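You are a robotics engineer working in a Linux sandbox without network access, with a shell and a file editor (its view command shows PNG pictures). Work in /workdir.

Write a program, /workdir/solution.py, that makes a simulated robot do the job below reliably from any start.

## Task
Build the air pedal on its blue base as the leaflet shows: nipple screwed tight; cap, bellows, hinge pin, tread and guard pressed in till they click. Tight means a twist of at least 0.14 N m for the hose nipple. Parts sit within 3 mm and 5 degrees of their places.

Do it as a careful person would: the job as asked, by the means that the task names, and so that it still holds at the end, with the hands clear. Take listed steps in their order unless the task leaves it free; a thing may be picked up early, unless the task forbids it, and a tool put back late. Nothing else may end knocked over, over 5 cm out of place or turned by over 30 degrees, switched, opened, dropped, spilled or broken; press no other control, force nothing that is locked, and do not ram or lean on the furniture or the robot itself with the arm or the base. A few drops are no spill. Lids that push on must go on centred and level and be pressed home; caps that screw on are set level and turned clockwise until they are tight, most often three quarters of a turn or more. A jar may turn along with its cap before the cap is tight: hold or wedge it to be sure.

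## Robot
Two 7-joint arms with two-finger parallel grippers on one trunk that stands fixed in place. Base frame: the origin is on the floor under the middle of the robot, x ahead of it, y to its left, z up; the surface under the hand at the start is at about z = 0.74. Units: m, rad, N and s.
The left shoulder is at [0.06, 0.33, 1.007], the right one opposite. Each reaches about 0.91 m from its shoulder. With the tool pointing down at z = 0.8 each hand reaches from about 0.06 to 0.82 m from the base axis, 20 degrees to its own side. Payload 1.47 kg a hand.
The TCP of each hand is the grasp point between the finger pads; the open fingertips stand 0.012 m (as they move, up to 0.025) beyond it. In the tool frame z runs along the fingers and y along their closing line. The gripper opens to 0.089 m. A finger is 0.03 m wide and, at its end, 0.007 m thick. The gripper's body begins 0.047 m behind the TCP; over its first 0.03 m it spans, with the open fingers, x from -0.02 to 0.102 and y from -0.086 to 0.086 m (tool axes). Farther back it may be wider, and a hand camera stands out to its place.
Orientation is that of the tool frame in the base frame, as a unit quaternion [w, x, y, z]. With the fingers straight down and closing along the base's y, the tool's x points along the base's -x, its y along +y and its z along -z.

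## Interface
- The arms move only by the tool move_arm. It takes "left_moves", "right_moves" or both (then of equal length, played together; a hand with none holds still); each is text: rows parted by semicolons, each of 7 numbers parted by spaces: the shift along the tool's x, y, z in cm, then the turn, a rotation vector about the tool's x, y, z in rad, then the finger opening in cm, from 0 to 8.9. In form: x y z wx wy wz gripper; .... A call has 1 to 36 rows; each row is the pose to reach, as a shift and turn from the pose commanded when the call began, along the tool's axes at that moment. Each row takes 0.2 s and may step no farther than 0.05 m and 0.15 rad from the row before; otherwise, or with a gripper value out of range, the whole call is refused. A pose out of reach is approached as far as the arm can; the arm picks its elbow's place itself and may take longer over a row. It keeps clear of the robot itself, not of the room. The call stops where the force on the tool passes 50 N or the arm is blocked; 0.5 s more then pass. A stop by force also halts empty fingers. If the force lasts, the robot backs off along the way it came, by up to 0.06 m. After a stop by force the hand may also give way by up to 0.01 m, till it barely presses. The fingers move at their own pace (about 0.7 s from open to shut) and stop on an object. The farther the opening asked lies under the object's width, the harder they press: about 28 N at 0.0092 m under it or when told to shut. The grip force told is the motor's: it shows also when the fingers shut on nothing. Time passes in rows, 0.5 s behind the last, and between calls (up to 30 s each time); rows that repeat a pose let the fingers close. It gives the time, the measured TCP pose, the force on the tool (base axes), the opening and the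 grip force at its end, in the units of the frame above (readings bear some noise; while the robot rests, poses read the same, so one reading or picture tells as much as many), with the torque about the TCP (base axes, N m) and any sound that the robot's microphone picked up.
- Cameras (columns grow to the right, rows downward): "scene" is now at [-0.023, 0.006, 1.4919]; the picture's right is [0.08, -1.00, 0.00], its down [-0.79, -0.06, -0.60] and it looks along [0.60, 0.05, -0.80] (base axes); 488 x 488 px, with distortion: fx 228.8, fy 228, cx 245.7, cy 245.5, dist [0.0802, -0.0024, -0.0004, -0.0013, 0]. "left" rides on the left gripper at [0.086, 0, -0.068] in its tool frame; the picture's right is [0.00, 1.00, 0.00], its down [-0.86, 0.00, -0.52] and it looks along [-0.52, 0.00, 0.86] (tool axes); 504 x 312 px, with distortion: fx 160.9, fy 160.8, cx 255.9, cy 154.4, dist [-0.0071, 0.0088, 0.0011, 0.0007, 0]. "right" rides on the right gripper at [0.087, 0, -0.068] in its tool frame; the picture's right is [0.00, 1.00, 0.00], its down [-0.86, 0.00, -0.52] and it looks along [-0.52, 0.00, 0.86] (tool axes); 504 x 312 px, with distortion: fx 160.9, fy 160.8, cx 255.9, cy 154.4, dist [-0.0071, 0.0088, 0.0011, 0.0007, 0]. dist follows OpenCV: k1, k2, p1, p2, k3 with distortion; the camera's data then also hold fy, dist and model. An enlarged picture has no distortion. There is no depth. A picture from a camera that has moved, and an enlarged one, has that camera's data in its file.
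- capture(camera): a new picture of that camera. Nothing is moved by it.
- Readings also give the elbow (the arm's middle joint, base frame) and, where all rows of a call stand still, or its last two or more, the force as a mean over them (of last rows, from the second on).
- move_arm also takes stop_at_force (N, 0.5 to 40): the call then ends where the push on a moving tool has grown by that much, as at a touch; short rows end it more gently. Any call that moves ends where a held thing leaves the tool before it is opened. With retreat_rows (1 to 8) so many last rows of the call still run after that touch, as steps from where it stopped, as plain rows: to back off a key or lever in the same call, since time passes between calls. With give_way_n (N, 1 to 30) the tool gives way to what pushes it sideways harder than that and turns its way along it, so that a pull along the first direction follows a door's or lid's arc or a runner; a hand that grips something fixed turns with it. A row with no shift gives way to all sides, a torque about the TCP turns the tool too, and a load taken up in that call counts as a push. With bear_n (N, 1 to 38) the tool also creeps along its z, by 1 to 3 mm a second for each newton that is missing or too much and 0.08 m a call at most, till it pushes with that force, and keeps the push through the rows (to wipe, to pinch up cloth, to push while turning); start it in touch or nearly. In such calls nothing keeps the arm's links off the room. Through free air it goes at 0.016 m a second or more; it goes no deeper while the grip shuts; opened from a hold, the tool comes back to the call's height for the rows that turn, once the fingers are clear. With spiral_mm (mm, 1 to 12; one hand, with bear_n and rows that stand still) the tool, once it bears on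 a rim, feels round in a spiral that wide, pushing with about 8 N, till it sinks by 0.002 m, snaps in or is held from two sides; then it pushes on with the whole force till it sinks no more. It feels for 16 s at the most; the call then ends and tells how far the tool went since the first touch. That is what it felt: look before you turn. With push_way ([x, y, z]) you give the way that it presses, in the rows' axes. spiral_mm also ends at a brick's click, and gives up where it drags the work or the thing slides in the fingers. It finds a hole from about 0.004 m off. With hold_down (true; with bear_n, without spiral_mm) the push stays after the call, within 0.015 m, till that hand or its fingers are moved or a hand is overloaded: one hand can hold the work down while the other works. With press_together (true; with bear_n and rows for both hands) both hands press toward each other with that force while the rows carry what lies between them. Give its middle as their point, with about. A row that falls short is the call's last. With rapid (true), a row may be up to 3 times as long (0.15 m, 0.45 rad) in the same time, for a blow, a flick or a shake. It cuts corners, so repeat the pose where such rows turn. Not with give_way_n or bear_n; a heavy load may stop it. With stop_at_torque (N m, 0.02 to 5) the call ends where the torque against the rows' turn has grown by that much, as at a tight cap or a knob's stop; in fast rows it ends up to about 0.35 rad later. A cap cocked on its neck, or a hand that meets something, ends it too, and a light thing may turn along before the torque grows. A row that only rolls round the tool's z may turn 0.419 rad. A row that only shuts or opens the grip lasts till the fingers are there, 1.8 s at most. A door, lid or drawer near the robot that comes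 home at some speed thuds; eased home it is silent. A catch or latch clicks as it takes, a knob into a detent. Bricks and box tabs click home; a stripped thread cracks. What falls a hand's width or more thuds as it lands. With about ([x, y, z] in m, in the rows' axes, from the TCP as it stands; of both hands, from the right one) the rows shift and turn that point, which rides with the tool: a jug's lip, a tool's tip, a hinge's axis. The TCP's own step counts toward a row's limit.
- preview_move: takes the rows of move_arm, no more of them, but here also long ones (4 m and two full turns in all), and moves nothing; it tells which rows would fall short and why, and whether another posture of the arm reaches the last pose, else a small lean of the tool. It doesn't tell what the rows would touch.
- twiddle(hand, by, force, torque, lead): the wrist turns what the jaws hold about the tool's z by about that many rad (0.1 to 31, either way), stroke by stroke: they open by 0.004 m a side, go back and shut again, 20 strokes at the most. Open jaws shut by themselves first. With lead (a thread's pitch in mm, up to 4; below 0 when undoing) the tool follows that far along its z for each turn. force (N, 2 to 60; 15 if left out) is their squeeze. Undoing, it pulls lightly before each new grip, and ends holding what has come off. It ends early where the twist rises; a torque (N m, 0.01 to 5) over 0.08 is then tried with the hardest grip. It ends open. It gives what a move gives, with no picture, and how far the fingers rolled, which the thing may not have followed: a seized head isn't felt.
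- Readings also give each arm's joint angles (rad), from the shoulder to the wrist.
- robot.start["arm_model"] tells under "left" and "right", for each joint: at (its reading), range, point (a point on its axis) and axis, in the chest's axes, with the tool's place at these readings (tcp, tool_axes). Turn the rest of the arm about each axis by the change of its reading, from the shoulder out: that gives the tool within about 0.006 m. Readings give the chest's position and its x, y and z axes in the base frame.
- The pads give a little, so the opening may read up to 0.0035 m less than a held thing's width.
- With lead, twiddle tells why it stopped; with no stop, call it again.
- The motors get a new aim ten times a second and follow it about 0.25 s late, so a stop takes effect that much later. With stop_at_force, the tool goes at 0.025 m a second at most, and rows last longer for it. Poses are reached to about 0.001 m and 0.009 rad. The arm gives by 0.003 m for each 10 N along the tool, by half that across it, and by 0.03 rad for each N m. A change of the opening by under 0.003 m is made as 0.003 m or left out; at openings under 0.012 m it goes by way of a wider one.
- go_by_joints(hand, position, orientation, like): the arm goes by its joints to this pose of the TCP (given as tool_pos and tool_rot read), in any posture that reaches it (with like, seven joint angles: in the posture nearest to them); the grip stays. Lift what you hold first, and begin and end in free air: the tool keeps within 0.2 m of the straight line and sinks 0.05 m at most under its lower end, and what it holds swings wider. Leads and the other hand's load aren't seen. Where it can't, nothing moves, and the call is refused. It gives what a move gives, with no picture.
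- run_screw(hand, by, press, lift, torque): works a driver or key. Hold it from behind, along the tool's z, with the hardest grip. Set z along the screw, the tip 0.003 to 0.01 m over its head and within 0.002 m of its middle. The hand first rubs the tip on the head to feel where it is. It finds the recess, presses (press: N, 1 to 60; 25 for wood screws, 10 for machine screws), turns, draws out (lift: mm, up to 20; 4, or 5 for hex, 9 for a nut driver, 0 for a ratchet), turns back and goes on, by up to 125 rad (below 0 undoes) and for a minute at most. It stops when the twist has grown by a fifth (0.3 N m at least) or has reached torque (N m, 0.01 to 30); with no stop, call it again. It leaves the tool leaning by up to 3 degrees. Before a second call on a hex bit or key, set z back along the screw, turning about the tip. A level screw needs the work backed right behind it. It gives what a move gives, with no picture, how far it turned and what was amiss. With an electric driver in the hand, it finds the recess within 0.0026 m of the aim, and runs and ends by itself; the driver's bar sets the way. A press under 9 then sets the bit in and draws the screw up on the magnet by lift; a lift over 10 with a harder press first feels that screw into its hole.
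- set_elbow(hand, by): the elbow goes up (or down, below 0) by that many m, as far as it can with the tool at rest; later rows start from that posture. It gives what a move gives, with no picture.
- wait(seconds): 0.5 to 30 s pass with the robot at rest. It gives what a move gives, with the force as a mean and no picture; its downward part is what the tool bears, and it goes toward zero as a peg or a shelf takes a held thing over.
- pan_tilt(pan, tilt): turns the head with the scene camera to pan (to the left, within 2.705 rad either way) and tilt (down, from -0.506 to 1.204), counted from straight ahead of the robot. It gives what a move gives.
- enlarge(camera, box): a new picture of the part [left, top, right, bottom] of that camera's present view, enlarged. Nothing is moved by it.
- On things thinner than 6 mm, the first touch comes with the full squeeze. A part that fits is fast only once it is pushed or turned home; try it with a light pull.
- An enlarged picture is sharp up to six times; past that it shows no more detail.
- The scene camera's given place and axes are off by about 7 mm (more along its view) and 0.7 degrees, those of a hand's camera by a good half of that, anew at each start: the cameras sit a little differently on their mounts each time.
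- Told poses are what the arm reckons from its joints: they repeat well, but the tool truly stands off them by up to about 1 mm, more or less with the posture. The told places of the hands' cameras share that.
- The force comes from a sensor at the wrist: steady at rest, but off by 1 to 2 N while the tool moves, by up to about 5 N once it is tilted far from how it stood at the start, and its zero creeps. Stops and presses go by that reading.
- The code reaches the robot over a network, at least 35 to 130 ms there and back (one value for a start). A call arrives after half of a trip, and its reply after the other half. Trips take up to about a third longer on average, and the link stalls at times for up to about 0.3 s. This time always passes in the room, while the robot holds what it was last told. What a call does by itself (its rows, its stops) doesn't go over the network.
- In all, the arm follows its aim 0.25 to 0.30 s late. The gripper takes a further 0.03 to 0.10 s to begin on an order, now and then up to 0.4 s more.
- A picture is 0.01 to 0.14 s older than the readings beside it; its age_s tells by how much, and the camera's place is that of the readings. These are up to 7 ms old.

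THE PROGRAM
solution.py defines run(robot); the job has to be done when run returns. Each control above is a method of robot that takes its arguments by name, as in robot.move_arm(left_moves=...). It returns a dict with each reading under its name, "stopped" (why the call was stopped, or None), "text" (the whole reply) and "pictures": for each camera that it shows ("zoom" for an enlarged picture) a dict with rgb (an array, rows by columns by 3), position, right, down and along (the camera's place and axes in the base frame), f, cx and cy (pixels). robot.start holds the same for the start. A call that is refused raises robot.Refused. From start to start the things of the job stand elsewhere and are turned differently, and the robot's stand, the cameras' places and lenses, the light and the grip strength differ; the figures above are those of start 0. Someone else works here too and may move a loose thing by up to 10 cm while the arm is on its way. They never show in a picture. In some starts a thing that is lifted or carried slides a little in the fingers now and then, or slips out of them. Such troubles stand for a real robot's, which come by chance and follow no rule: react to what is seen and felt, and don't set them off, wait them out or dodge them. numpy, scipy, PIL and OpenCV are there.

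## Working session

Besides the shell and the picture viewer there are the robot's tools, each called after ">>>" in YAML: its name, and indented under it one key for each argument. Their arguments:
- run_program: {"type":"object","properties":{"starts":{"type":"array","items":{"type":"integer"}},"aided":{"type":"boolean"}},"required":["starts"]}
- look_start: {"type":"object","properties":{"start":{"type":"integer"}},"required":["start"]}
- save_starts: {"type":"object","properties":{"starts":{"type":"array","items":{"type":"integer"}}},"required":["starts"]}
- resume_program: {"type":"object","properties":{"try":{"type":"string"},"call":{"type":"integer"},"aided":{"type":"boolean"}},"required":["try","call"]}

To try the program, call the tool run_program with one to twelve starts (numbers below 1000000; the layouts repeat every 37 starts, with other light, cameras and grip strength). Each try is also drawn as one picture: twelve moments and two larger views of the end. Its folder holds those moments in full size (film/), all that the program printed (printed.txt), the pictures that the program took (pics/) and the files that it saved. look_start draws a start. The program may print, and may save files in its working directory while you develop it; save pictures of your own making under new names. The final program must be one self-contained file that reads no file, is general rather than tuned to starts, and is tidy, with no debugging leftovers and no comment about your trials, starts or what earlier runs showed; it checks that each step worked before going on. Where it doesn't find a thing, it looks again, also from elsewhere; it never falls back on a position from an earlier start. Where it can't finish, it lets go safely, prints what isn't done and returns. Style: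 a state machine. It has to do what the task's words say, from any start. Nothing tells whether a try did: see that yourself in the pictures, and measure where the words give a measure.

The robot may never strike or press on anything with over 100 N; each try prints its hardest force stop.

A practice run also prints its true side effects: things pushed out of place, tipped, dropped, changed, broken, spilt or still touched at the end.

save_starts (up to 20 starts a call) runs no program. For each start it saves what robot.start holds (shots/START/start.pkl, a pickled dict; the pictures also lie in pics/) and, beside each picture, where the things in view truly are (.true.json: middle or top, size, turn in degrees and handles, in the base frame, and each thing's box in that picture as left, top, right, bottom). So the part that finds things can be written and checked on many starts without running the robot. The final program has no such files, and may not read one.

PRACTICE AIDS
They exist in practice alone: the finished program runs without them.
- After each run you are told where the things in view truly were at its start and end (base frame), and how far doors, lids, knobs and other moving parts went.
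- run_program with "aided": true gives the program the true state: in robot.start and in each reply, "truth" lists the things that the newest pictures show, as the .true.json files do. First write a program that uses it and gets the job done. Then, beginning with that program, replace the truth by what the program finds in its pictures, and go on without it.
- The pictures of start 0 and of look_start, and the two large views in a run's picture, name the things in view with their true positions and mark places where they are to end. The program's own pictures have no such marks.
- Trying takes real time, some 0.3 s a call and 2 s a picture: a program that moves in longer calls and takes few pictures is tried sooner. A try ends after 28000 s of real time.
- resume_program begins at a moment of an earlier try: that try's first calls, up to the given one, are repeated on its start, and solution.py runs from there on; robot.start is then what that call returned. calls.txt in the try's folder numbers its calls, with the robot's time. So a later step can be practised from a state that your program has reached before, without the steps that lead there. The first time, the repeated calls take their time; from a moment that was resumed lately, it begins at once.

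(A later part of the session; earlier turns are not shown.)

```bash
cd /workdir && cat src/a_geom.py; cat dev/rt.py | head -80
```

```text
import collections
import contextlib
import copy
import enum
import functools
import itertools

import cv2
import numpy as np
from scipy.spatial import ConvexHull
from scipy.spatial.transform import Rotation

MM = 0.001
UP = np.array([0.0, 0.0, 1.0])
rad = np.radians


# ----------------------------------------------------------------------------
# Rigid motions (4 x 4 matrices) and convex solids
# ----------------------------------------------------------------------------

def rot(w):
    return Rotation.from_rotvec(w).as_matrix()


def rotvec(R):
    return Rotation.from_matrix(R).as_rotvec()


def rot_x(a):
    c, s = np.cos(a), np.sin(a)
    return np.array([[1, 0, 0], [0, c, -s], [0, s, c]])


def rot_y(a):
    c, s = np.cos(a), np.sin(a)
    return np.array([[c, 0, s], [0, 1, 0], [-s, 0, c]])


def rot_z(a):
    c, s = np.cos(a), np.sin(a)
    return np.array([[c, -s, 0], [s, c, 0], [0, 0, 1]])


def frame(p=(0, 0, 0), R=None):
    T = np.eye(4)
    T[:3, 3] = p
    if R is not None:
        T[:3, :3] = R
    return T


def inv(T):
    return frame(-T[:3, :3].T @ T[:3, 3], T[:3, :3].T)


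def carry(T, points):
    return np.asarray(points, float) @ T[:3, :3].T + T[:3, 3]


def shifted(T, d):
    T = T.copy()
    T[..., :3, 3] += d
    return T


def turned(T, w, centre):
    """T turned by the rotation vector w about a point, both in the outer frame."""
    R = rot(w)
    return frame(centre + R @ (T[:3, 3] - centre), R @ T[:3, :3])


def unit(v):
    v = np.asarray(v, float)
    return v / (np.linalg.norm(v, axis=-1, keepdims=True) + 1e-12)


def heading(v):
    return np.arctan2(v[1], v[0])


def wrap(a):
    return (a + np.pi) % (2 * np.pi) - np.pi


def angle(u, v):
    return np.arccos(np.clip(unit(u) @ unit(v), -1, 1))


def swing(u, v):
    """The shortest rotation vector that takes direction u to direction v."""
    return unit(np.cross(u, v)) * angle(u, v)


class Solid:
    """A convex body given by its corners in mm. drawn: 2 all edges show, 1 its outline, 0 none."""

    def __init__(self, corners, drawn=2):
        self.corners = np.asarray(corners, float) * MM
        self.drawn = drawn
        hull = ConvexHull(self.corners)
        eq = hull.equations
        self.planes = eq[np.unique(np.round(eq * [1, 1, 1, 100], 4) + 0.0, axis=0, return_index=True)[1]]
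        i, k = np.nonzero(hull.neighbors > np.arange(len(eq))[:, None])
        j = hull.neighbors[i, k]
        bend = np.sum(eq[i, :3] * eq[j, :3], axis=1)
        i, j, k, bend = (a[bend < 0.9999] for a in (i, j, k, bend))
        self.edges = np.stack([hull.simplices[i, (k + 1) % 3], hull.simplices[i, (k + 2) % 3]], 1)
        self.sides = np.stack([eq[i, :3], eq[j, :3]], 1)
        self.sharp = bend < 0.85
        self.middle = (self.corners.min(0) + self.corners.max(0)) / 2
        self.half = self.corners.max(0) - self.middle
        self.radius = np.linalg.norm(self.corners - self.middle, axis=1).max()

    def gap(self, points, within):
        """How far points (3 x n) lie outside: never overstated, and closely reckoned if under within."""
        gap = np.linalg.norm(np.maximum(np.abs(points - self.middle[:, None]) - self.half[:, None], 0), axis=0)
        near = np.nonzero(gap < within)[0]
        faces = (np.ascontiguousarray(self.planes[:, :3]) @ points[:, near] + self.planes[:, 3:]).max(0)
        gap[near] = np.where(faces > 0, np.maximum(gap[near], faces), faces)
        return gap

    def hides(self, points, eye, skin=0.00015):
        a = points @ self.planes[:, :3].T + self.planes[:, 3] + skin
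        b = self.planes[:, :3] @ eye + self.planes[:, 3] + skin
        t = a / np.where(np.abs(a - b) < 1e-12, 1e-12, a - b)
        enter = np.where(a > 0, np.where(b > 0, 9.0, t), 0.0).max(1)
        leave = np.where((a <= 0) & (b > 0), t, 1.0).min(1)
        return enter < leave


class Mark:
    """A closed line (mm) on a face with the given normal, such as the rim of a hole."""

    def __init__(self, corners, normal):
        self.corners = np.asarray(corners, float) * MM
        n = len(self.corners)
        self.edges = np.stack([np.arange(n), (np.arange(n) + 1) % n], 1)
        self.normal = np.asarray(normal, float)


def ring(r, level, at=(0, 0), axis=2, n=32):
    t = (np.arange(n) + 0.5) * 2 * np.pi / n
    return np.insert(np.stack([at[0] + r * np.cos(t), at[1] + r * np.sin(t)], 1), axis, level, axis=1)


def lathe(profile, at=(0, 0), axis=2, n=32, drawn=2):
    return Solid(np.vstack([ring(r, level, at, axis, n) for r, level in profile]), drawn)


def prism(outline, low, high, axis=2, drawn=2):
    outline = np.asarray(outline, float)
    return Solid(np.vstack([np.insert(outline, axis, level, axis=1) for level in (low, high)]), drawn)


def block(x, y, z, drawn=2):
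    return Solid(list(itertools.product(x, y, z)), drawn)


def arc(at, r, start, end, n=6):
    t = rad(np.linspace(start, end, n))
    return np.stack([at[0] + r * np.cos(t), at[1] + r * np.sin(t)], 1)


class Shape:
    """A rigid thing: convex solids, and marks on their faces."""

    def __init__(self, solids, marks=()):
        self.solids, self.marks = list(solids), list(marks)
        self.corners = np.vstack([s.corners for s in self.solids + self.marks])
        self.middle = (self.corners.min(0) + self.corners.max(0)) / 2
        self.radius = np.linalg.norm(self.corners - self.middle, axis=1).max()

    def rim(self):
        """Points along the edges, some 5 mm apart."""
        ends = np.vstack([solid.corners[solid.edges] for solid in self.solids])
        points = np.vstack([np.linspace(a, b, int(np.linalg.norm(b - a) / 0.005) + 2) for a, b in ends])
        return points[np.unique(np.round(points / 0.004), axis=0, return_index=True)[1]]

    def gap(self, points, within=np.inf):
        points = np.ascontiguousarray(np.transpose(points))
        return np.min([s.gap(points, within) for s in self.solids], axis=0)

    def hides(self, points, eye):
        hidden = np.zeros(len(points), bool)
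        ray = unit(points - eye)
        for s in self.solids:
            near = ~hidden & (np.linalg.norm(np.cross(ray, s.middle - eye), axis=1) < s.radius)
            if near.any():
                hidden[near] = s.hides(points[near], eye)
        return hidden

    def seen_edges(self, eye):
        """Corner pairs of the edges that face the eye, and for outline edges their outward side."""
        pairs, outward, first = [], [], 0
        for s in self.solids:
            if s.drawn:
                ray = unit(eye - s.corners[s.edges[:, 0]])
                facing = np.einsum('eij,ej->ei', s.sides, ray)
                outline = (facing[:, 0] > 0) != (facing[:, 1] > 0)
                keep = outline | ((facing > 0.05).all(1) & s.sharp & (s.drawn == 2))
                pairs.append(s.edges[keep] + first)
                outward.append((s.sides.sum(1) * outline[:, None])[keep])
            first += len(s.corners)
        for m in self.marks:
            if unit(eye - m.corners.mean(0)) @ m.normal > 0.2:
                pairs.append(m.edges + first)
                outward.append(np.zeros((len(m.edges), 3)))
            first += len(m.corners)
        return np.vstack(pairs), np.vstack(outward)


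# ----------------------------------------------------------------------------
# Pictures
# ----------------------------------------------------------------------------

class View:
    """A picture with its camera. mount: the camera's error in its own axes (shift, turn)."""

    def __init__(self, data, mount=None):
        self.rgb = np.asarray(data['rgb'])
        self.height, self.width = self.rgb.shape[:2]
        axes = np.array([data['right'], data['down'], data['along']], float).T
        u, _, vt = np.linalg.svd(axes)
        self.told = frame(data['position'], u @ vt)
        self.f = float(data['f'])
        self.centre = np.array([data['cx'], data['cy']], float)
        self.hand = None
        self.remount(np.zeros(6) if mount is None else mount)
        self.smooth = cv2.GaussianBlur(self.rgb.astype(np.float32), (0, 0), 0.8)

    def remount(self, mount):
        self.pose = self.told @ frame(mount[:3], rot(mount[3:6]))
        self.eye = self.pose[:3, 3]

    def depth(self, points):
        return (np.asarray(points) - self.eye) @ self.pose[:3, 2]

    def project(self, points):
        q = (np.asarray(points) - self.eye) @ self.pose[:3, :3]
        return q[..., :2] / np.maximum(q[..., 2:], 1e-3) * self.f + self.centre - 0.5

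    def rays(self, pixels):
        xy = (np.asarray(pixels, float) + 0.5 - self.centre) / self.f
        return np.concatenate([xy, np.ones_like(xy[..., :1])], -1) @ self.pose[:3, :3].T

    def on_level(self, pixels, z):
        d = self.rays(pixels)
        return self.eye + d * ((z - self.eye[2]) / np.minimum(d[..., 2:], -1e-3))

    def inside(self, pixels, margin=0):
        size = np.array([self.width, self.height])
        return ((pixels >= margin) & (pixels <= size - 1 - margin)).all(-1)

    def sample(self, image, pixels):
        p = np.asarray(pixels, np.float32)
        flat = p.reshape(len(p), -1, 2)
        out = cv2.remap(image, flat[..., 0], flat[..., 1], cv2.INTER_LINEAR, borderMode=cv2.BORDER_REPLICATE)
        return out.reshape(p.shape[:-1] + image.shape[2:])


class Outline:
    """Points along the edges of a shape that a view should show."""

    def __init__(self, view, shape, pose, covers=(), spacing=5.0):
        eye = carry(inv(pose), view.eye)
        pairs, outward = shape.seen_edges(eye)
        ends = view.project(carry(pose, shape.corners))[pairs]
        length = np.minimum(np.linalg.norm(ends[:, 1] - ends[:, 0], axis=1), 2000)
        total = np.cumsum(length)
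        marks = np.arange(spacing / 2, total[-1], spacing)
        k = np.searchsorted(total, marks)
        self.pairs, self.share = pairs[k], (1 - (total[k] - marks) / length[k])[:, None]
        self.outward = outward[k]
        along = unit(ends[k, 1] - ends[k, 0])
        self.normals = along[:, ::-1] * [1, -1]
        self.points = self.on(shape.corners)
        world = carry(pose, self.points)
        self.pixels = view.project(world)
        self.keep(view.inside(self.pixels, 4) & (view.depth(world) > 0.02))
        self.keep(~shape.hides(self.points, eye))
        for other, T in covers:
            back = inv(T)
            self.keep(~other.hides(carry(back @ pose, self.points), carry(back, view.eye)))
        beyond = view.project(carry(pose, self.points + 0.0002 * self.outward)) - self.pixels
        self.normals[np.sum(beyond * self.normals, 1) < 0] *= -1

    def on(self, corners):
        return corners[self.pairs[:, 0]] * (1 - self.share) + corners[self.pairs[:, 1]] * self.share

    def keep(self, which):
        for name in ('pairs', 'share', 'outward', 'normals', 'points', 'pixels'):
            setattr(self, name, getattr(self, name)[which])

    def slopes(self, view, reach):
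        """The steps in colour along each point's normal, out to reach (pixels) and one more, and where they peak."""
        steps = np.arange(-reach - 2, reach + 3)
        along = self.normals[:, ::-1] * [1, -1]
        grid = (self.pixels[:, None, None] + steps[None, :, None, None] * self.normals[:, None, None]
                + np.array([-1.5, 0, 1.5])[None, None, :, None] * along[:, None, None])
        colour = view.sample(view.smooth, grid).mean(2) if len(grid) else np.zeros((0, len(steps), 3))
        slope = np.linalg.norm(colour[:, 2:] - colour[:, :-2], axis=2) / 2
        mid = slope[:, 1:-1]
        return slope, (mid >= slope[:, :-2]) & (mid >= slope[:, 2:])

    def search(self, view, reach):
        """Finds the nearest strong colour step across each point: sets found (pixels) and weight."""
        whole = int(np.ceil(reach))
        slope, peak = self.slopes(view, whole)
        steps = np.arange(-whole, whole + 1)
        score = peak * np.sqrt(np.minimum(slope[:, 1:-1], 25)) * np.exp(-0.5 * (steps / (0.7 * reach)) ** 2)
        k, rows = score.argmax(1), np.arange(len(score))
        a, b, c = slope[rows, k], slope[rows, k + 1], slope[rows, k + 2]
        offset = steps[k] + np.clip(0.5 * (a - c) / np.minimum(a - 2 * b + c, -1e-6), -0.5, 0.5)
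        self.found = self.pixels + offset[:, None] * self.normals
        self.weight = strength(b) * peak[rows, k]


def strength(slope):
    return np.clip((slope - 2.5) / 8, 0, 1)


def derivative(function, x):
    value = function(x)
    return value, np.stack([(function(x + 1e-5 * e) - value) / 1e-5 for e in np.eye(len(x))], 1)


def anneal(edges, J, spread):
    """The x that puts most points on edges. Each row of edges runs along a point's normal; J @ x moves the points."""
    reach, random = edges.shape[1] // 2, np.random.default_rng(0)
    rows, steps = np.arange(len(J)), np.arange(-reach, reach + 1)
    best, stray = np.zeros((1, J.shape[1])), reach / 2
    for blur in np.geomspace(max(1.0, reach / 7), 1.0, 4):
        stiffness = J.T @ J * (3 / len(J) / stray ** 2) + np.diag(np.power(spread, -2.0))
        scatter = random.standard_normal((1800, J.shape[1])) @ np.linalg.inv(np.linalg.cholesky(stiffness))
        tries = np.vstack([best, best[np.arange(1800) % len(best)] + scatter])
        near = np.max([np.roll(edges, k, 1) * np.exp(-0.5 * (k / blur) ** 2) for k in steps[np.abs(steps) < 2.5 * blur]], 0)
        near[:, [0, -1]] = 0
        score = near[rows, np.clip(np.rint(tries @ J.T).astype(int) + reach, 0, 2 * reach)].mean(1)
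        best, stray = tries[np.argsort(0.008 * np.sum((tries / spread) ** 2, 1) - score)[:25]], blur
    return best[0]


def solve(residuals, x, weight, scale, spread):
    """A robust Gauss-Newton step from x, with a Gaussian prior about zero."""
    r, J = derivative(residuals, x)
    step, stiff = np.zeros(len(x)), 1 / np.asarray(spread, float) ** 2
    for _ in range(3):
        w = weight / (1 + ((r + J @ step) / scale) ** 2) ** 2 / max(1.0, scale) ** 2
        H = J.T @ (J * w[:, None]) + np.diag(stiff)
        step = -np.linalg.solve(H, J.T @ (w * r) + stiff * x)
    return x + step
# replays saved views: rt.py seek KIND | load | base
import sys; A=sys.argv[1:]; sys.argv=sys.argv[:1]
exec(open('/workdir/dev/ov.py').read())
import re,types
np.set_printoptions(precision=1,suppress=True)
def records(pattern,runs='035'):
    for d in sorted(glob.glob('/workdir/runs/%s_*'%runs)):
        tr=[]; fresh=False; allt={}
        for l in open(d+'/log.txt'):
            m=re.match(r'\s+~ true (\w+) \[(.*?)\] yaw (\S+) tilt (\S+)',l)
            if m:
                if not fresh: tr=[]
                fresh=True; tr.append((m.group(1),np.array(m.group(2).split(),float),float(m.group(3)),float(m.group(4))))
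            elif not l.startswith('     '): fresh=False
            m=re.match(pattern,l)
            if m:
                try: v=getview(d,int(m.group(1)))
                except Exception: continue
                yield d.split('start')[1],v,m,tr
def things(others): return [Thing(*o) for o in others]
def off(kind,pose,tr):
    c=[t for t in tr if t[0]==kind]
    if not c or pose is None: return ''
    mid=carry(pose,{'tread':(0,0,0.0065),'base':(0,0,0.023)}.get(kind,SHAPES[kind].middle))*1000
    t=min(c,key=lambda t:np.linalg.norm(t[1]-mid)); return '%s tilt %.0f/%.0f'%(mid-t[1],np.degrees(np.arccos(pose[2,2])),t[3])
ims=[]
def show(v,items):
    v.drawn=[('',k,p,o) for k,p,o in items if p is not None]; ims.append(drawn(v,0.7))
if A and A[0]=='seek':
    seen=collections.Counter()
    for s,v,m,tr in records(r'\s+seek v(\d+) (\w+) (%s) ([\d.]+)'%A[1],*A[2:]):
        seen[s]+=1
        if seen[s]>4: continue
        _,kind,pose,others=[x for x in v.drawn if x[0]=='seek'][0] if v.drawn else (0,0,None,0)
        if pose is None: continue
        t0=time.time(); f=seek(v,kind,pose,0.02,things(others),v.cam!='scene')
        if v.cam=='scene': tr=[]
        print(s,v.n,v.cam,'old %s new %.2f'%(m.group(4),f.score),'at',carry(f.pose,SHAPES[kind].middle)*1000,'turn %.0f'%np.degrees(apart(like(kind,f.pose,pose) if kind in SEAT_OF else f.pose,pose)[1]),'tilt %.0f'%np.degrees(np.arccos(f.pose[2,2])),'|',off(kind,pose,tr),'->',off(kind,f.pose,tr),'%.1fs'%(time.time()-t0),flush=True)
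        show(v,[(kind,f.pose,others)])
    tile(ims[:24],5)
if A and A[0]=='load':
    for s,v,m,tr in records(r'\s+load v(\d+) (\w+) ([\d.]+)',*A[1:]):
        _,kind,pose,others=[x for x in v.drawn if x[0]=='load'][0]
        if s=='21' and v.n>55: continue
        t=Thing(kind,pose); b=Bench(); b.things=things(others)+[t]
        arm=types.SimpleNamespace(load=t,pose=v.hand[0],opening=v.hand[1],first_hold=inv(pose)@v.hand[0],span={'bellows':0.044,'tread':0.048}.get(kind,v.hand[1]))
        sc=[]; R=refine
        def refine(*a,**k): f=R(*a,**k); sc.append(round(float(f.score),2)); return f
        fix_load(v,arm,b); refine=R
        d=np.linalg.norm(carry(pose,t.shape.corners)-carry(t.pose,t.shape.corners),axis=1).max()*1000
        if d>1.5 or max(sc)<0.5 and kind!='bellows':
            print(s,v.n,kind,m.group(3),sc,'moved %.1f'%d,off(kind,pose,tr),'->',off(kind,t.pose,tr),flush=True); show(v,[(kind,t.pose,others)])
    tile(ims[:24],4)
if A and A[0]=='base':
    E=[]
    for s,v,m,tr in records(r'\s+base v(\d+) (\w+) ',*A[1:]):
        _,kind,pose,others=[x for x in v.drawn if x[0]=='base'][0]
        if v.cam=='scene': start=levelled(pose); continue
        if s=='21' and v.n>55: continue
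        b=Bench(); b.base=Thing('base',pose); b.things=things(others)+[b.base]
        for t in b.things[:-1]: t.fitted=np.linalg.norm(t.middle-b.base.middle)<0.1 and not any(x[0]=='load' and np.allclose(x[2],t.pose) for x in v.drawn)
        b.move_base(start); sc=[]; R=refine
        def refine(*a,**k): f=R(*a,**k); sc.append(round(float(f.score),2)); return f
        try: trim_base(v,b)
        except Setback: print('SETBACK',s,v.n)
        refine=R
        t=[t for t in tr if t[0]=='base']
        if t:
            e=[(p[:2,3]*1000-t[0][1][:2]) for p in (start,pose,b.base.pose)]; E.append(e)
            if np.linalg.norm(e[2])>2 or not sc or sc[0]<0.5: print(s,v.n,sc,*e,flush=True)
    E=np.array(E); print(np.percentile(np.linalg.norm(E,axis=2),[50,90,99],axis=0).round(2).tolist())
```

```bash
cd /workdir && cat dev/ld.py | head -60; cat dev/ed.py; cat src/g_survey.py
```

```text
import sys,json,glob,os,pickle,time
sys.path.insert(0,'/workdir')
for f in sorted(glob.glob('/workdir/src/[a-y]_*.py')): exec(compile(open(f).read(),f,'exec'))
np.set_printoptions(precision=4,suppress=True,linewidth=170)
class Fake:
    class Refused(Exception): pass
    def __init__(s,n): s.start=pickle.load(open(f'/workdir/shots/{n}/start.pkl','rb'))
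exec(open('/workdir/dev/truthpose.py').read())
from tr import truth
_s=open('/workdir/dev/vt.py').read(); exec(_s[_s.index('def load'):])
def dataset(): return {int(f.split('start')[1].split('/')[0]):pickle.load(open(f,'rb')) for f in sorted(glob.glob('/workdir/runs/032_*/data.pkl'))}
if os.path.exists('/tmp/m.png'): os.remove('/tmp/m.png')
def mkview(l,mount=None):
    v=View(l['data'],mount); v.name=l['tag']
    if l['cam']!='scene':
        seat=np.array([[0,-0.8555,-0.5178,0.0868],[1,0,0,0.0003],[0,-0.5178,0.8555,-0.068],[0,0,0,1]])
        w={'nipple':24.4,'cap':14.8,'bellows':44,'spring':16.6,'pin':16,'treadle':58,'tread':48,'guard':3}.get(l['tag'],71)
        v.hand=(v.told@inv(seat),w*MM+0.018)
    return v
def tbase(d):
    items=d['items']+[t for l in d['log'] for t in (l['truth'] or [])]
    b=[t for t in true_things(items) if t.kind=='base']; return b[0].pose
def edit(path,pairs):
    path='/workdir/src/'+path
    s=open(path).read()
    for a,b in pairs:
        assert s.count(a)==1,(path,s.count(a),a)
        s=s.replace(a,b)
    open(path,'w').write(s)
def span(path,a,b,new):
    path='/workdir/src/'+path
    s=open(path).read(); i=s.index(a); j=s.index(b,i) if b else len(s)
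    open(path,'w').write(s[:i]+new+s[j:])


# ----------------------------------------------------------------------------
# Keeping track of the bench
# ----------------------------------------------------------------------------

LOOSE = ('board', 'rest', 'guard', 'treadle', 'tread', 'bellows', 'pin', 'nipple', 'cap', 'spring', 'spring')
LIKELY, SURE = 0.58, 0.85

# How far a pose may be off, in shift and in turn. That between the pads is given in the tool's axes.
FLAT = (0.004, 0.004, 0.0008, 0.006, 0.006, 0.1)
PROPPED = (0.006, 0.006, 0.005, 0.15, 0.15, 0.1)
IN_HAND = (0.0006, 0.001, 0.0006, 0.006, 0.012, 0.006)
SLID = (0.0012, 0.0012, 0.003, 0.05, 0.05, 0.05)
KNOWN = (0.0012, 0.0012, 0.001, 0.004, 0.004, 0.012)
SEATED = (0.002, 0.002, 0.002, 0.05, 0.05, 0.05)
HINGED = (0.0005, 0.0012, 0.0007, 0.005, 0.01, 0.01)

# Further ways in which a part may lie after a fall.
TUMBLES = {
    'nipple': [rot_y(rad(tilt)) @ on_side(0)[:3, :3] for tilt in (-42, 31.5)],
    'pin': [rot_y(rad(-3.3)) @ on_side(0)[:3, :3]],
    'cap': [rot_x(np.pi)],
    'bellows': [on_side(0)[:3, :3]],
    'guard': [rot_x(np.pi / 2), rot_x(np.pi)],
    'treadle': [rot_x(np.pi / 2), rot_x(-np.pi / 2)],
}


def resting(kind, rests, step=15):
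    """A thing in each of the rests with its middle over the origin, at headings a step (degrees) apart."""
    shape, poses = SHAPES[kind], []
    for rest in rests:
        centred = shifted(rest, -np.r_[carry(rest, shape.middle)[:2], carry(rest, shape.corners)[:, 2].min()])
        upright = abs(rest[2, 2]) > 0.9
        span = 360
        if kind in ('tread', 'rest', 'spring') or kind == 'guard' and upright:
            span = 180
        if kind in ROUND and upright:
            span = step
        poses += [frame(R=rot_z(yaw)) @ centred for yaw in rad(np.arange(0, span, step))]
    return poses


def headroom(kind, pose, others):
    """The distance from a part to the nearest thing that it could lean on; below 0 if they overlap."""
    shape, gaps = SHAPES[kind], [0.02]
    for other in others if kind in SEAT_OF else ():
        if np.linalg.norm(other.middle - carry(pose, shape.middle)) < other.shape.radius + shape.radius:
            across = inv(other.pose) @ pose
            gaps += [other.shape.gap(carry(across, shape.rim), 0.02).min(),
                     shape.gap(carry(inv(across), other.shape.rim), 0.02).min()]
    return min(gaps)


def settled(view, kind, pose, others, give=0.0003):
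    """A pose moved along the line of sight till it lies on the table or on what is under it."""
    sight = view.eye - carry(pose, SHAPES[kind].middle)
    lowest = carry(pose, SHAPES[kind].corners)[:, 2].min() - TABLE
    steps = [shifted(pose, sight / sight[2] * (rise - lowest)) for rise in np.arange(0, 0.05, 0.001)]
    return next((step for step in steps if headroom(kind, step, others) > -give), steps[0])


def lies_flat(kind, pose):
    """Whether a pose is one in which a thing rests on a level top."""
    rests = [rest[:3, :3] for rest in RESTS[kind]] + TUMBLES.get(kind, [])
    if kind in ROUND:
        return any(abs(np.arccos(np.clip(pose[2, 2], -1, 1)) - np.arccos(R[2, 2])) < 0.025 for R in rests)
    return any(angle(pose[2, :3], R[2]) < 0.025 for R in rests)


def leeway(kind, pose):
    raised = kind == 'tread' and pose[2, 3] > TABLE + 0.002
    return FLAT if lies_flat(kind, pose) and not raised else PROPPED


def match(search, guesses, reach, others, expected=None):
    """The best fit near any of the guesses. Its score counts paint and edges; an unexpected rest scores less."""
    view, kind = search.view, search.kind
    slope = (RESTS[kind][0] if expected is None else expected)[2, 2]
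    span = max(0.002, 0.1 * SHAPES[kind].radius)

    def judged(pose, spread, doubt):
        fit = refine([view], kind, pose, spread, others, span)
        doubt += 0.07 * (abs(fit.pose[2, 2] - slope) > 0.3) - (cap_signs(view, fit.pose) if kind == 'cap' else 0)
        return Fit((fit.score + search.slide(fit.pose, 0)[0]) / 2 - doubt, fit.pose)
    slid = sorted((search.slide(guess, reach) for guess in guesses), key=lambda found: -found[0])
    slid = slid[:3] + [found for found in slid[3:] if abs(found[1][2, 2] - slope) < 0.3][:1]
    starts = [pose for score, pose in slid if score > max(0.2, 0.8 * slid[0][0])]
    fits = [Fit(0.0, None)]
    for pose in starts + [pose @ on_head(17.5) for pose in starts[:2] if kind == 'cap']:
        low = settled(view, kind, pose, others, 0.003)
        if low[2, 3] > settled(view, kind, pose, ())[2, 3] + 0.002:
            low = settled(view, kind, pose, others)
        fits.append(judged(low, leeway(kind, low), 0))
    flat = best_of(fits)
    if flat.score and kind == 'tread':
        # It may lie on its rest, level or not, and hide most of that.
        sight = view.eye - flat.pose[:3, 3]
        for rise in (0.006, 0.012):
            fit = judged(shifted(flat.pose, sight / sight[2] * (TABLE + rise - flat.pose[2, 3])), PROPPED, 0.1)
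            fit = judged(fit.pose, np.multiply(PROPPED, 0.5), 0.1)
            fits += [fit] * bool(carry(fit.pose, SHAPES[kind].corners)[:, 2].min() > TABLE - 0.003)
    if flat.score and kind in SEAT_OF and (flat.score < SURE or headroom(kind, flat.pose, others) < 0.002):
        middle = carry(flat.pose, SHAPES[kind].middle)
        for lean in [0 * X] + [0.3 * rot_z(a) @ X for a in rad(np.arange(0, 360, 60))]:
            fit = judged(settled(view, kind, turned(flat.pose, lean, middle), others), PROPPED, 0.08)
            fits.append(judged(settled(view, kind, fit.pose, others, 0.001), np.multiply(PROPPED, 0.3), 0.08))
    return best_of(fits)


def best_of(fits):
    return max(fits, key=lambda fit: fit.score)


def hunt(view, kind, bench, others, count=4):
    """Fits for a kind of thing anywhere in a view, the best first."""
    poses, fits = resting(kind, RESTS[kind]), []
    level = TABLE + carry(poses[0], SHAPES[kind].middle)[2]
    centre = view.on_level((view.width / 2, view.height / 2), level)
    reach = SHAPES[kind].radius * (1.1 if kind in ('pin', 'guard') else 0.6)
    for spot in Search(view, kind, centre, others).spots(level, bench.within)[:count]:
        search = Search(view, kind, spot, others)
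        fits.append(Fit(*max((search.slide(shifted(pose, (*spot[:2], TABLE)), reach) for pose in poses),
                             key=lambda found: found[0])))
    return sorted((fit for fit in fits if fit.score > 0.2), key=lambda fit: -fit.score)


def seek(view, kind, pose, reach, others, known=True):
    """The best fit, however the thing may rest, within reach of where it was seen or guessed to be."""
    middle = carry(pose, SHAPES[kind].middle)
    floor = max(TABLE, carry(pose, SHAPES[kind].corners)[:, 2].min())
    search = Search(view, kind, middle, others)

    def around(rests):
        guesses = resting(kind, rests)
        spots = [view.on_level(view.project(middle), floor + carry(guess, SHAPES[kind].middle)[2]) for guess in guesses]
        return [shifted(guess, (*spot[:2], floor)) for guess, spot in zip(guesses, spots)]
    expected = pose if known else None
    fit = match(search, [pose] + around(RESTS[kind]), reach, others, expected)
    if kind == 'pin' and fit.score > LIKELY:
        # It lies level on its board, and with its tip down on the table.
        if fit.pose[2, 3] > TABLE + 0.012:
            return fit
        fit = Fit(LIKELY, fit.pose)
    if kind in TUMBLES and fit.score < SURE:
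        fit = best_of([fit, match(search, around([frame(R=R) for R in TUMBLES[kind]]), reach, others, expected)])
    return fit


def find(camera, view, kind, bench, left_at=()):
    """Looks closely for a thing where a hand has left it, and at the likely places in a view."""
    fit = Fit(0.0, None)
    for pose in [*left_at, *(rough.pose for rough in hunt(view, kind, bench, bench.things))]:
        close = camera.look(carry(pose, SHAPES[kind].corners), 0.025)
        fit = best_of([fit, seek(close, kind, pose, 0.012 + 0.2 * SHAPES[kind].radius, bench.things, False)])
        if fit.score > 0.75:
            break
    if fit.score < (0.45 if kind == 'rest' else LIKELY):
        return None
    bench.things.append(Thing(kind, fit.pose))
    return bench.things[-1]


def levelled(pose):
    return frame((*pose[:2, 3], TABLE), rot_z(heading(pose[:3, 0])))


def fix_base(view, bench, reach=0.03):
    """Brings the base's pose, and with it all that is fitted, into line with a view of the whole base."""
    base, others = bench.base, bench.besides(bench.base)
    level = levelled(base.pose)
    fit = refine([view], 'base', level, FLAT, others, 0.007)
    if fit.score < 0.55:
        search = Search(view, 'base', base.middle)
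        for yaw in (0, 0.12, -0.12):
            start = search.slide(turned(level, yaw * UP, base.middle), reach)[1]
            bench.move_base(start)
            fit = max(fit, refine([view], 'base', start, FLAT, others, 0.007), key=lambda f: f.score)
    bench.move_base(fit.pose if fit.score > 0.45 else level)
    if fit.score <= 0.45:
        raise Setback('the base is not where it was')


def trim_base(view, bench):
    """Trims the base's pose by the close view of a hand, unless that shows too little of it."""
    base, others = bench.base, bench.besides(bench.base)
    if len(Outline(view, base.shape, base.pose, covers_in(view, others)).points) > 70:
        fit = refine([view], 'base', levelled(base.pose), KNOWN, others, 0.005)
        if fit.score < 0.35:
            raise Setback('the base is not where it was')
        bench.move_base(fit.pose)


def fix_load(view, arm, bench):
    """Trims the hold of a hand by how its load shows in a view, so that the camera's own error drops out."""
    thing, kind, others = arm.load, arm.load.kind, bench.besides(arm.load)
    pads = carry(arm.pose, (0, 0, tip_length(arm.opening) - 0.008))
    taken = arm.pose @ inv(arm.first_hold)
    width = (arm.opening + 0.0007) / arm.span if kind in SOFT else 1
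    squash = arm.first_hold @ np.diag([1, width, 1, 1]) @ inv(arm.first_hold)
    spread = np.multiply(IN_HAND, (1, 1, 1, 1, 3 if kind == 'pin' else 1, 1))
    fit = refine([view], kind, taken @ squash, spread, others, 0.003, arm.pose[:3, :3], pads)
    if fit.score < 0.7 and angle(view.eye - pads, UP) > rad(30):
        slid = refine([view], kind, shifted(taken @ squash, -0.002 * UP), SLID, others, 0.007, pivot=pads)
        fit = best_of([fit, Fit(slid.score - 0.1, slid.pose)])
    thing.pose = like(kind, fit.pose @ np.linalg.inv(squash), taken) if fit.score > 0.5 else taken
    arm.hold = inv(thing.pose) @ arm.pose


class Survey:
    """Finds the things with the scene camera, and notices when they have been moved."""

    def __init__(self, camera, bench):
        self.camera, self.bench = camera, bench

    def wide(self):
        return self.camera.look([(x, y, TABLE) for x in (0.33, 1.0) for y in self.bench.sides], 0)

    def landmarks(self):
        """Starts afresh with the base and the leaflet behind it."""
        bench = self.bench
        bench.things = []
        view = self.wide()
        bench.base = find(self.camera, view, 'base', bench)
        if not bench.base:
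            raise Setback('the base is not in sight')
        bench.move_base(levelled(bench.base.pose))
        bench.fence(bench.base)
        guesses = [frame(bench.base.pose[:3, 3] + (0.17, -0.03, 0), rot_z(yaw)) for yaw in rad([-4, 0, 4])]
        leaflet = match(Search(view, 'leaflet', guesses[0][:3, 3]), guesses, 0.16, ())
        if leaflet.score > 0:
            bench.things.append(Thing('leaflet', leaflet.pose))

    def glimpse(self, view, thing):
        return Fit(*Search(view, thing.kind, thing.middle).slide(thing.pose, 0.012))

    def unmoved(self, view, thing):
        if not thing.glimpse:
            return False
        now, then = self.glimpse(view, thing), thing.glimpse
        return now.score > 0.75 * then.score and apart(now.pose, then.pose)[0] < 0.004

    def follow_base(self):
        bench = self.bench
        try:
            fix_base(self.camera.look(bench.base.corners, 0.03), bench)
        except Setback:
            fix_base(self.camera.look(bench.base.corners, 0.12), bench, 0.13)
            fix_base(self.camera.look(bench.base.corners, 0.03), bench)

    def update(self):
        """Forgets the loose things that have moved, and looks for all that are missing."""
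        bench = self.bench
        self.follow_base()
        view = self.wide()
        loose = [t for t in bench.all(*LOOSE) if not t.fitted]
        bench.forget(*[t for t in loose if not self.unmoved(view, t)])
        for k, kind in enumerate(LOOSE):
            if len(bench.all(kind)) < LOOSE[:k + 1].count(kind):
                thing = find(self.camera, view, kind, bench, [t.pose for t in loose if t.kind == kind and not t.glimpse])
                if thing:
                    thing.glimpse = self.glimpse(view, thing)
```

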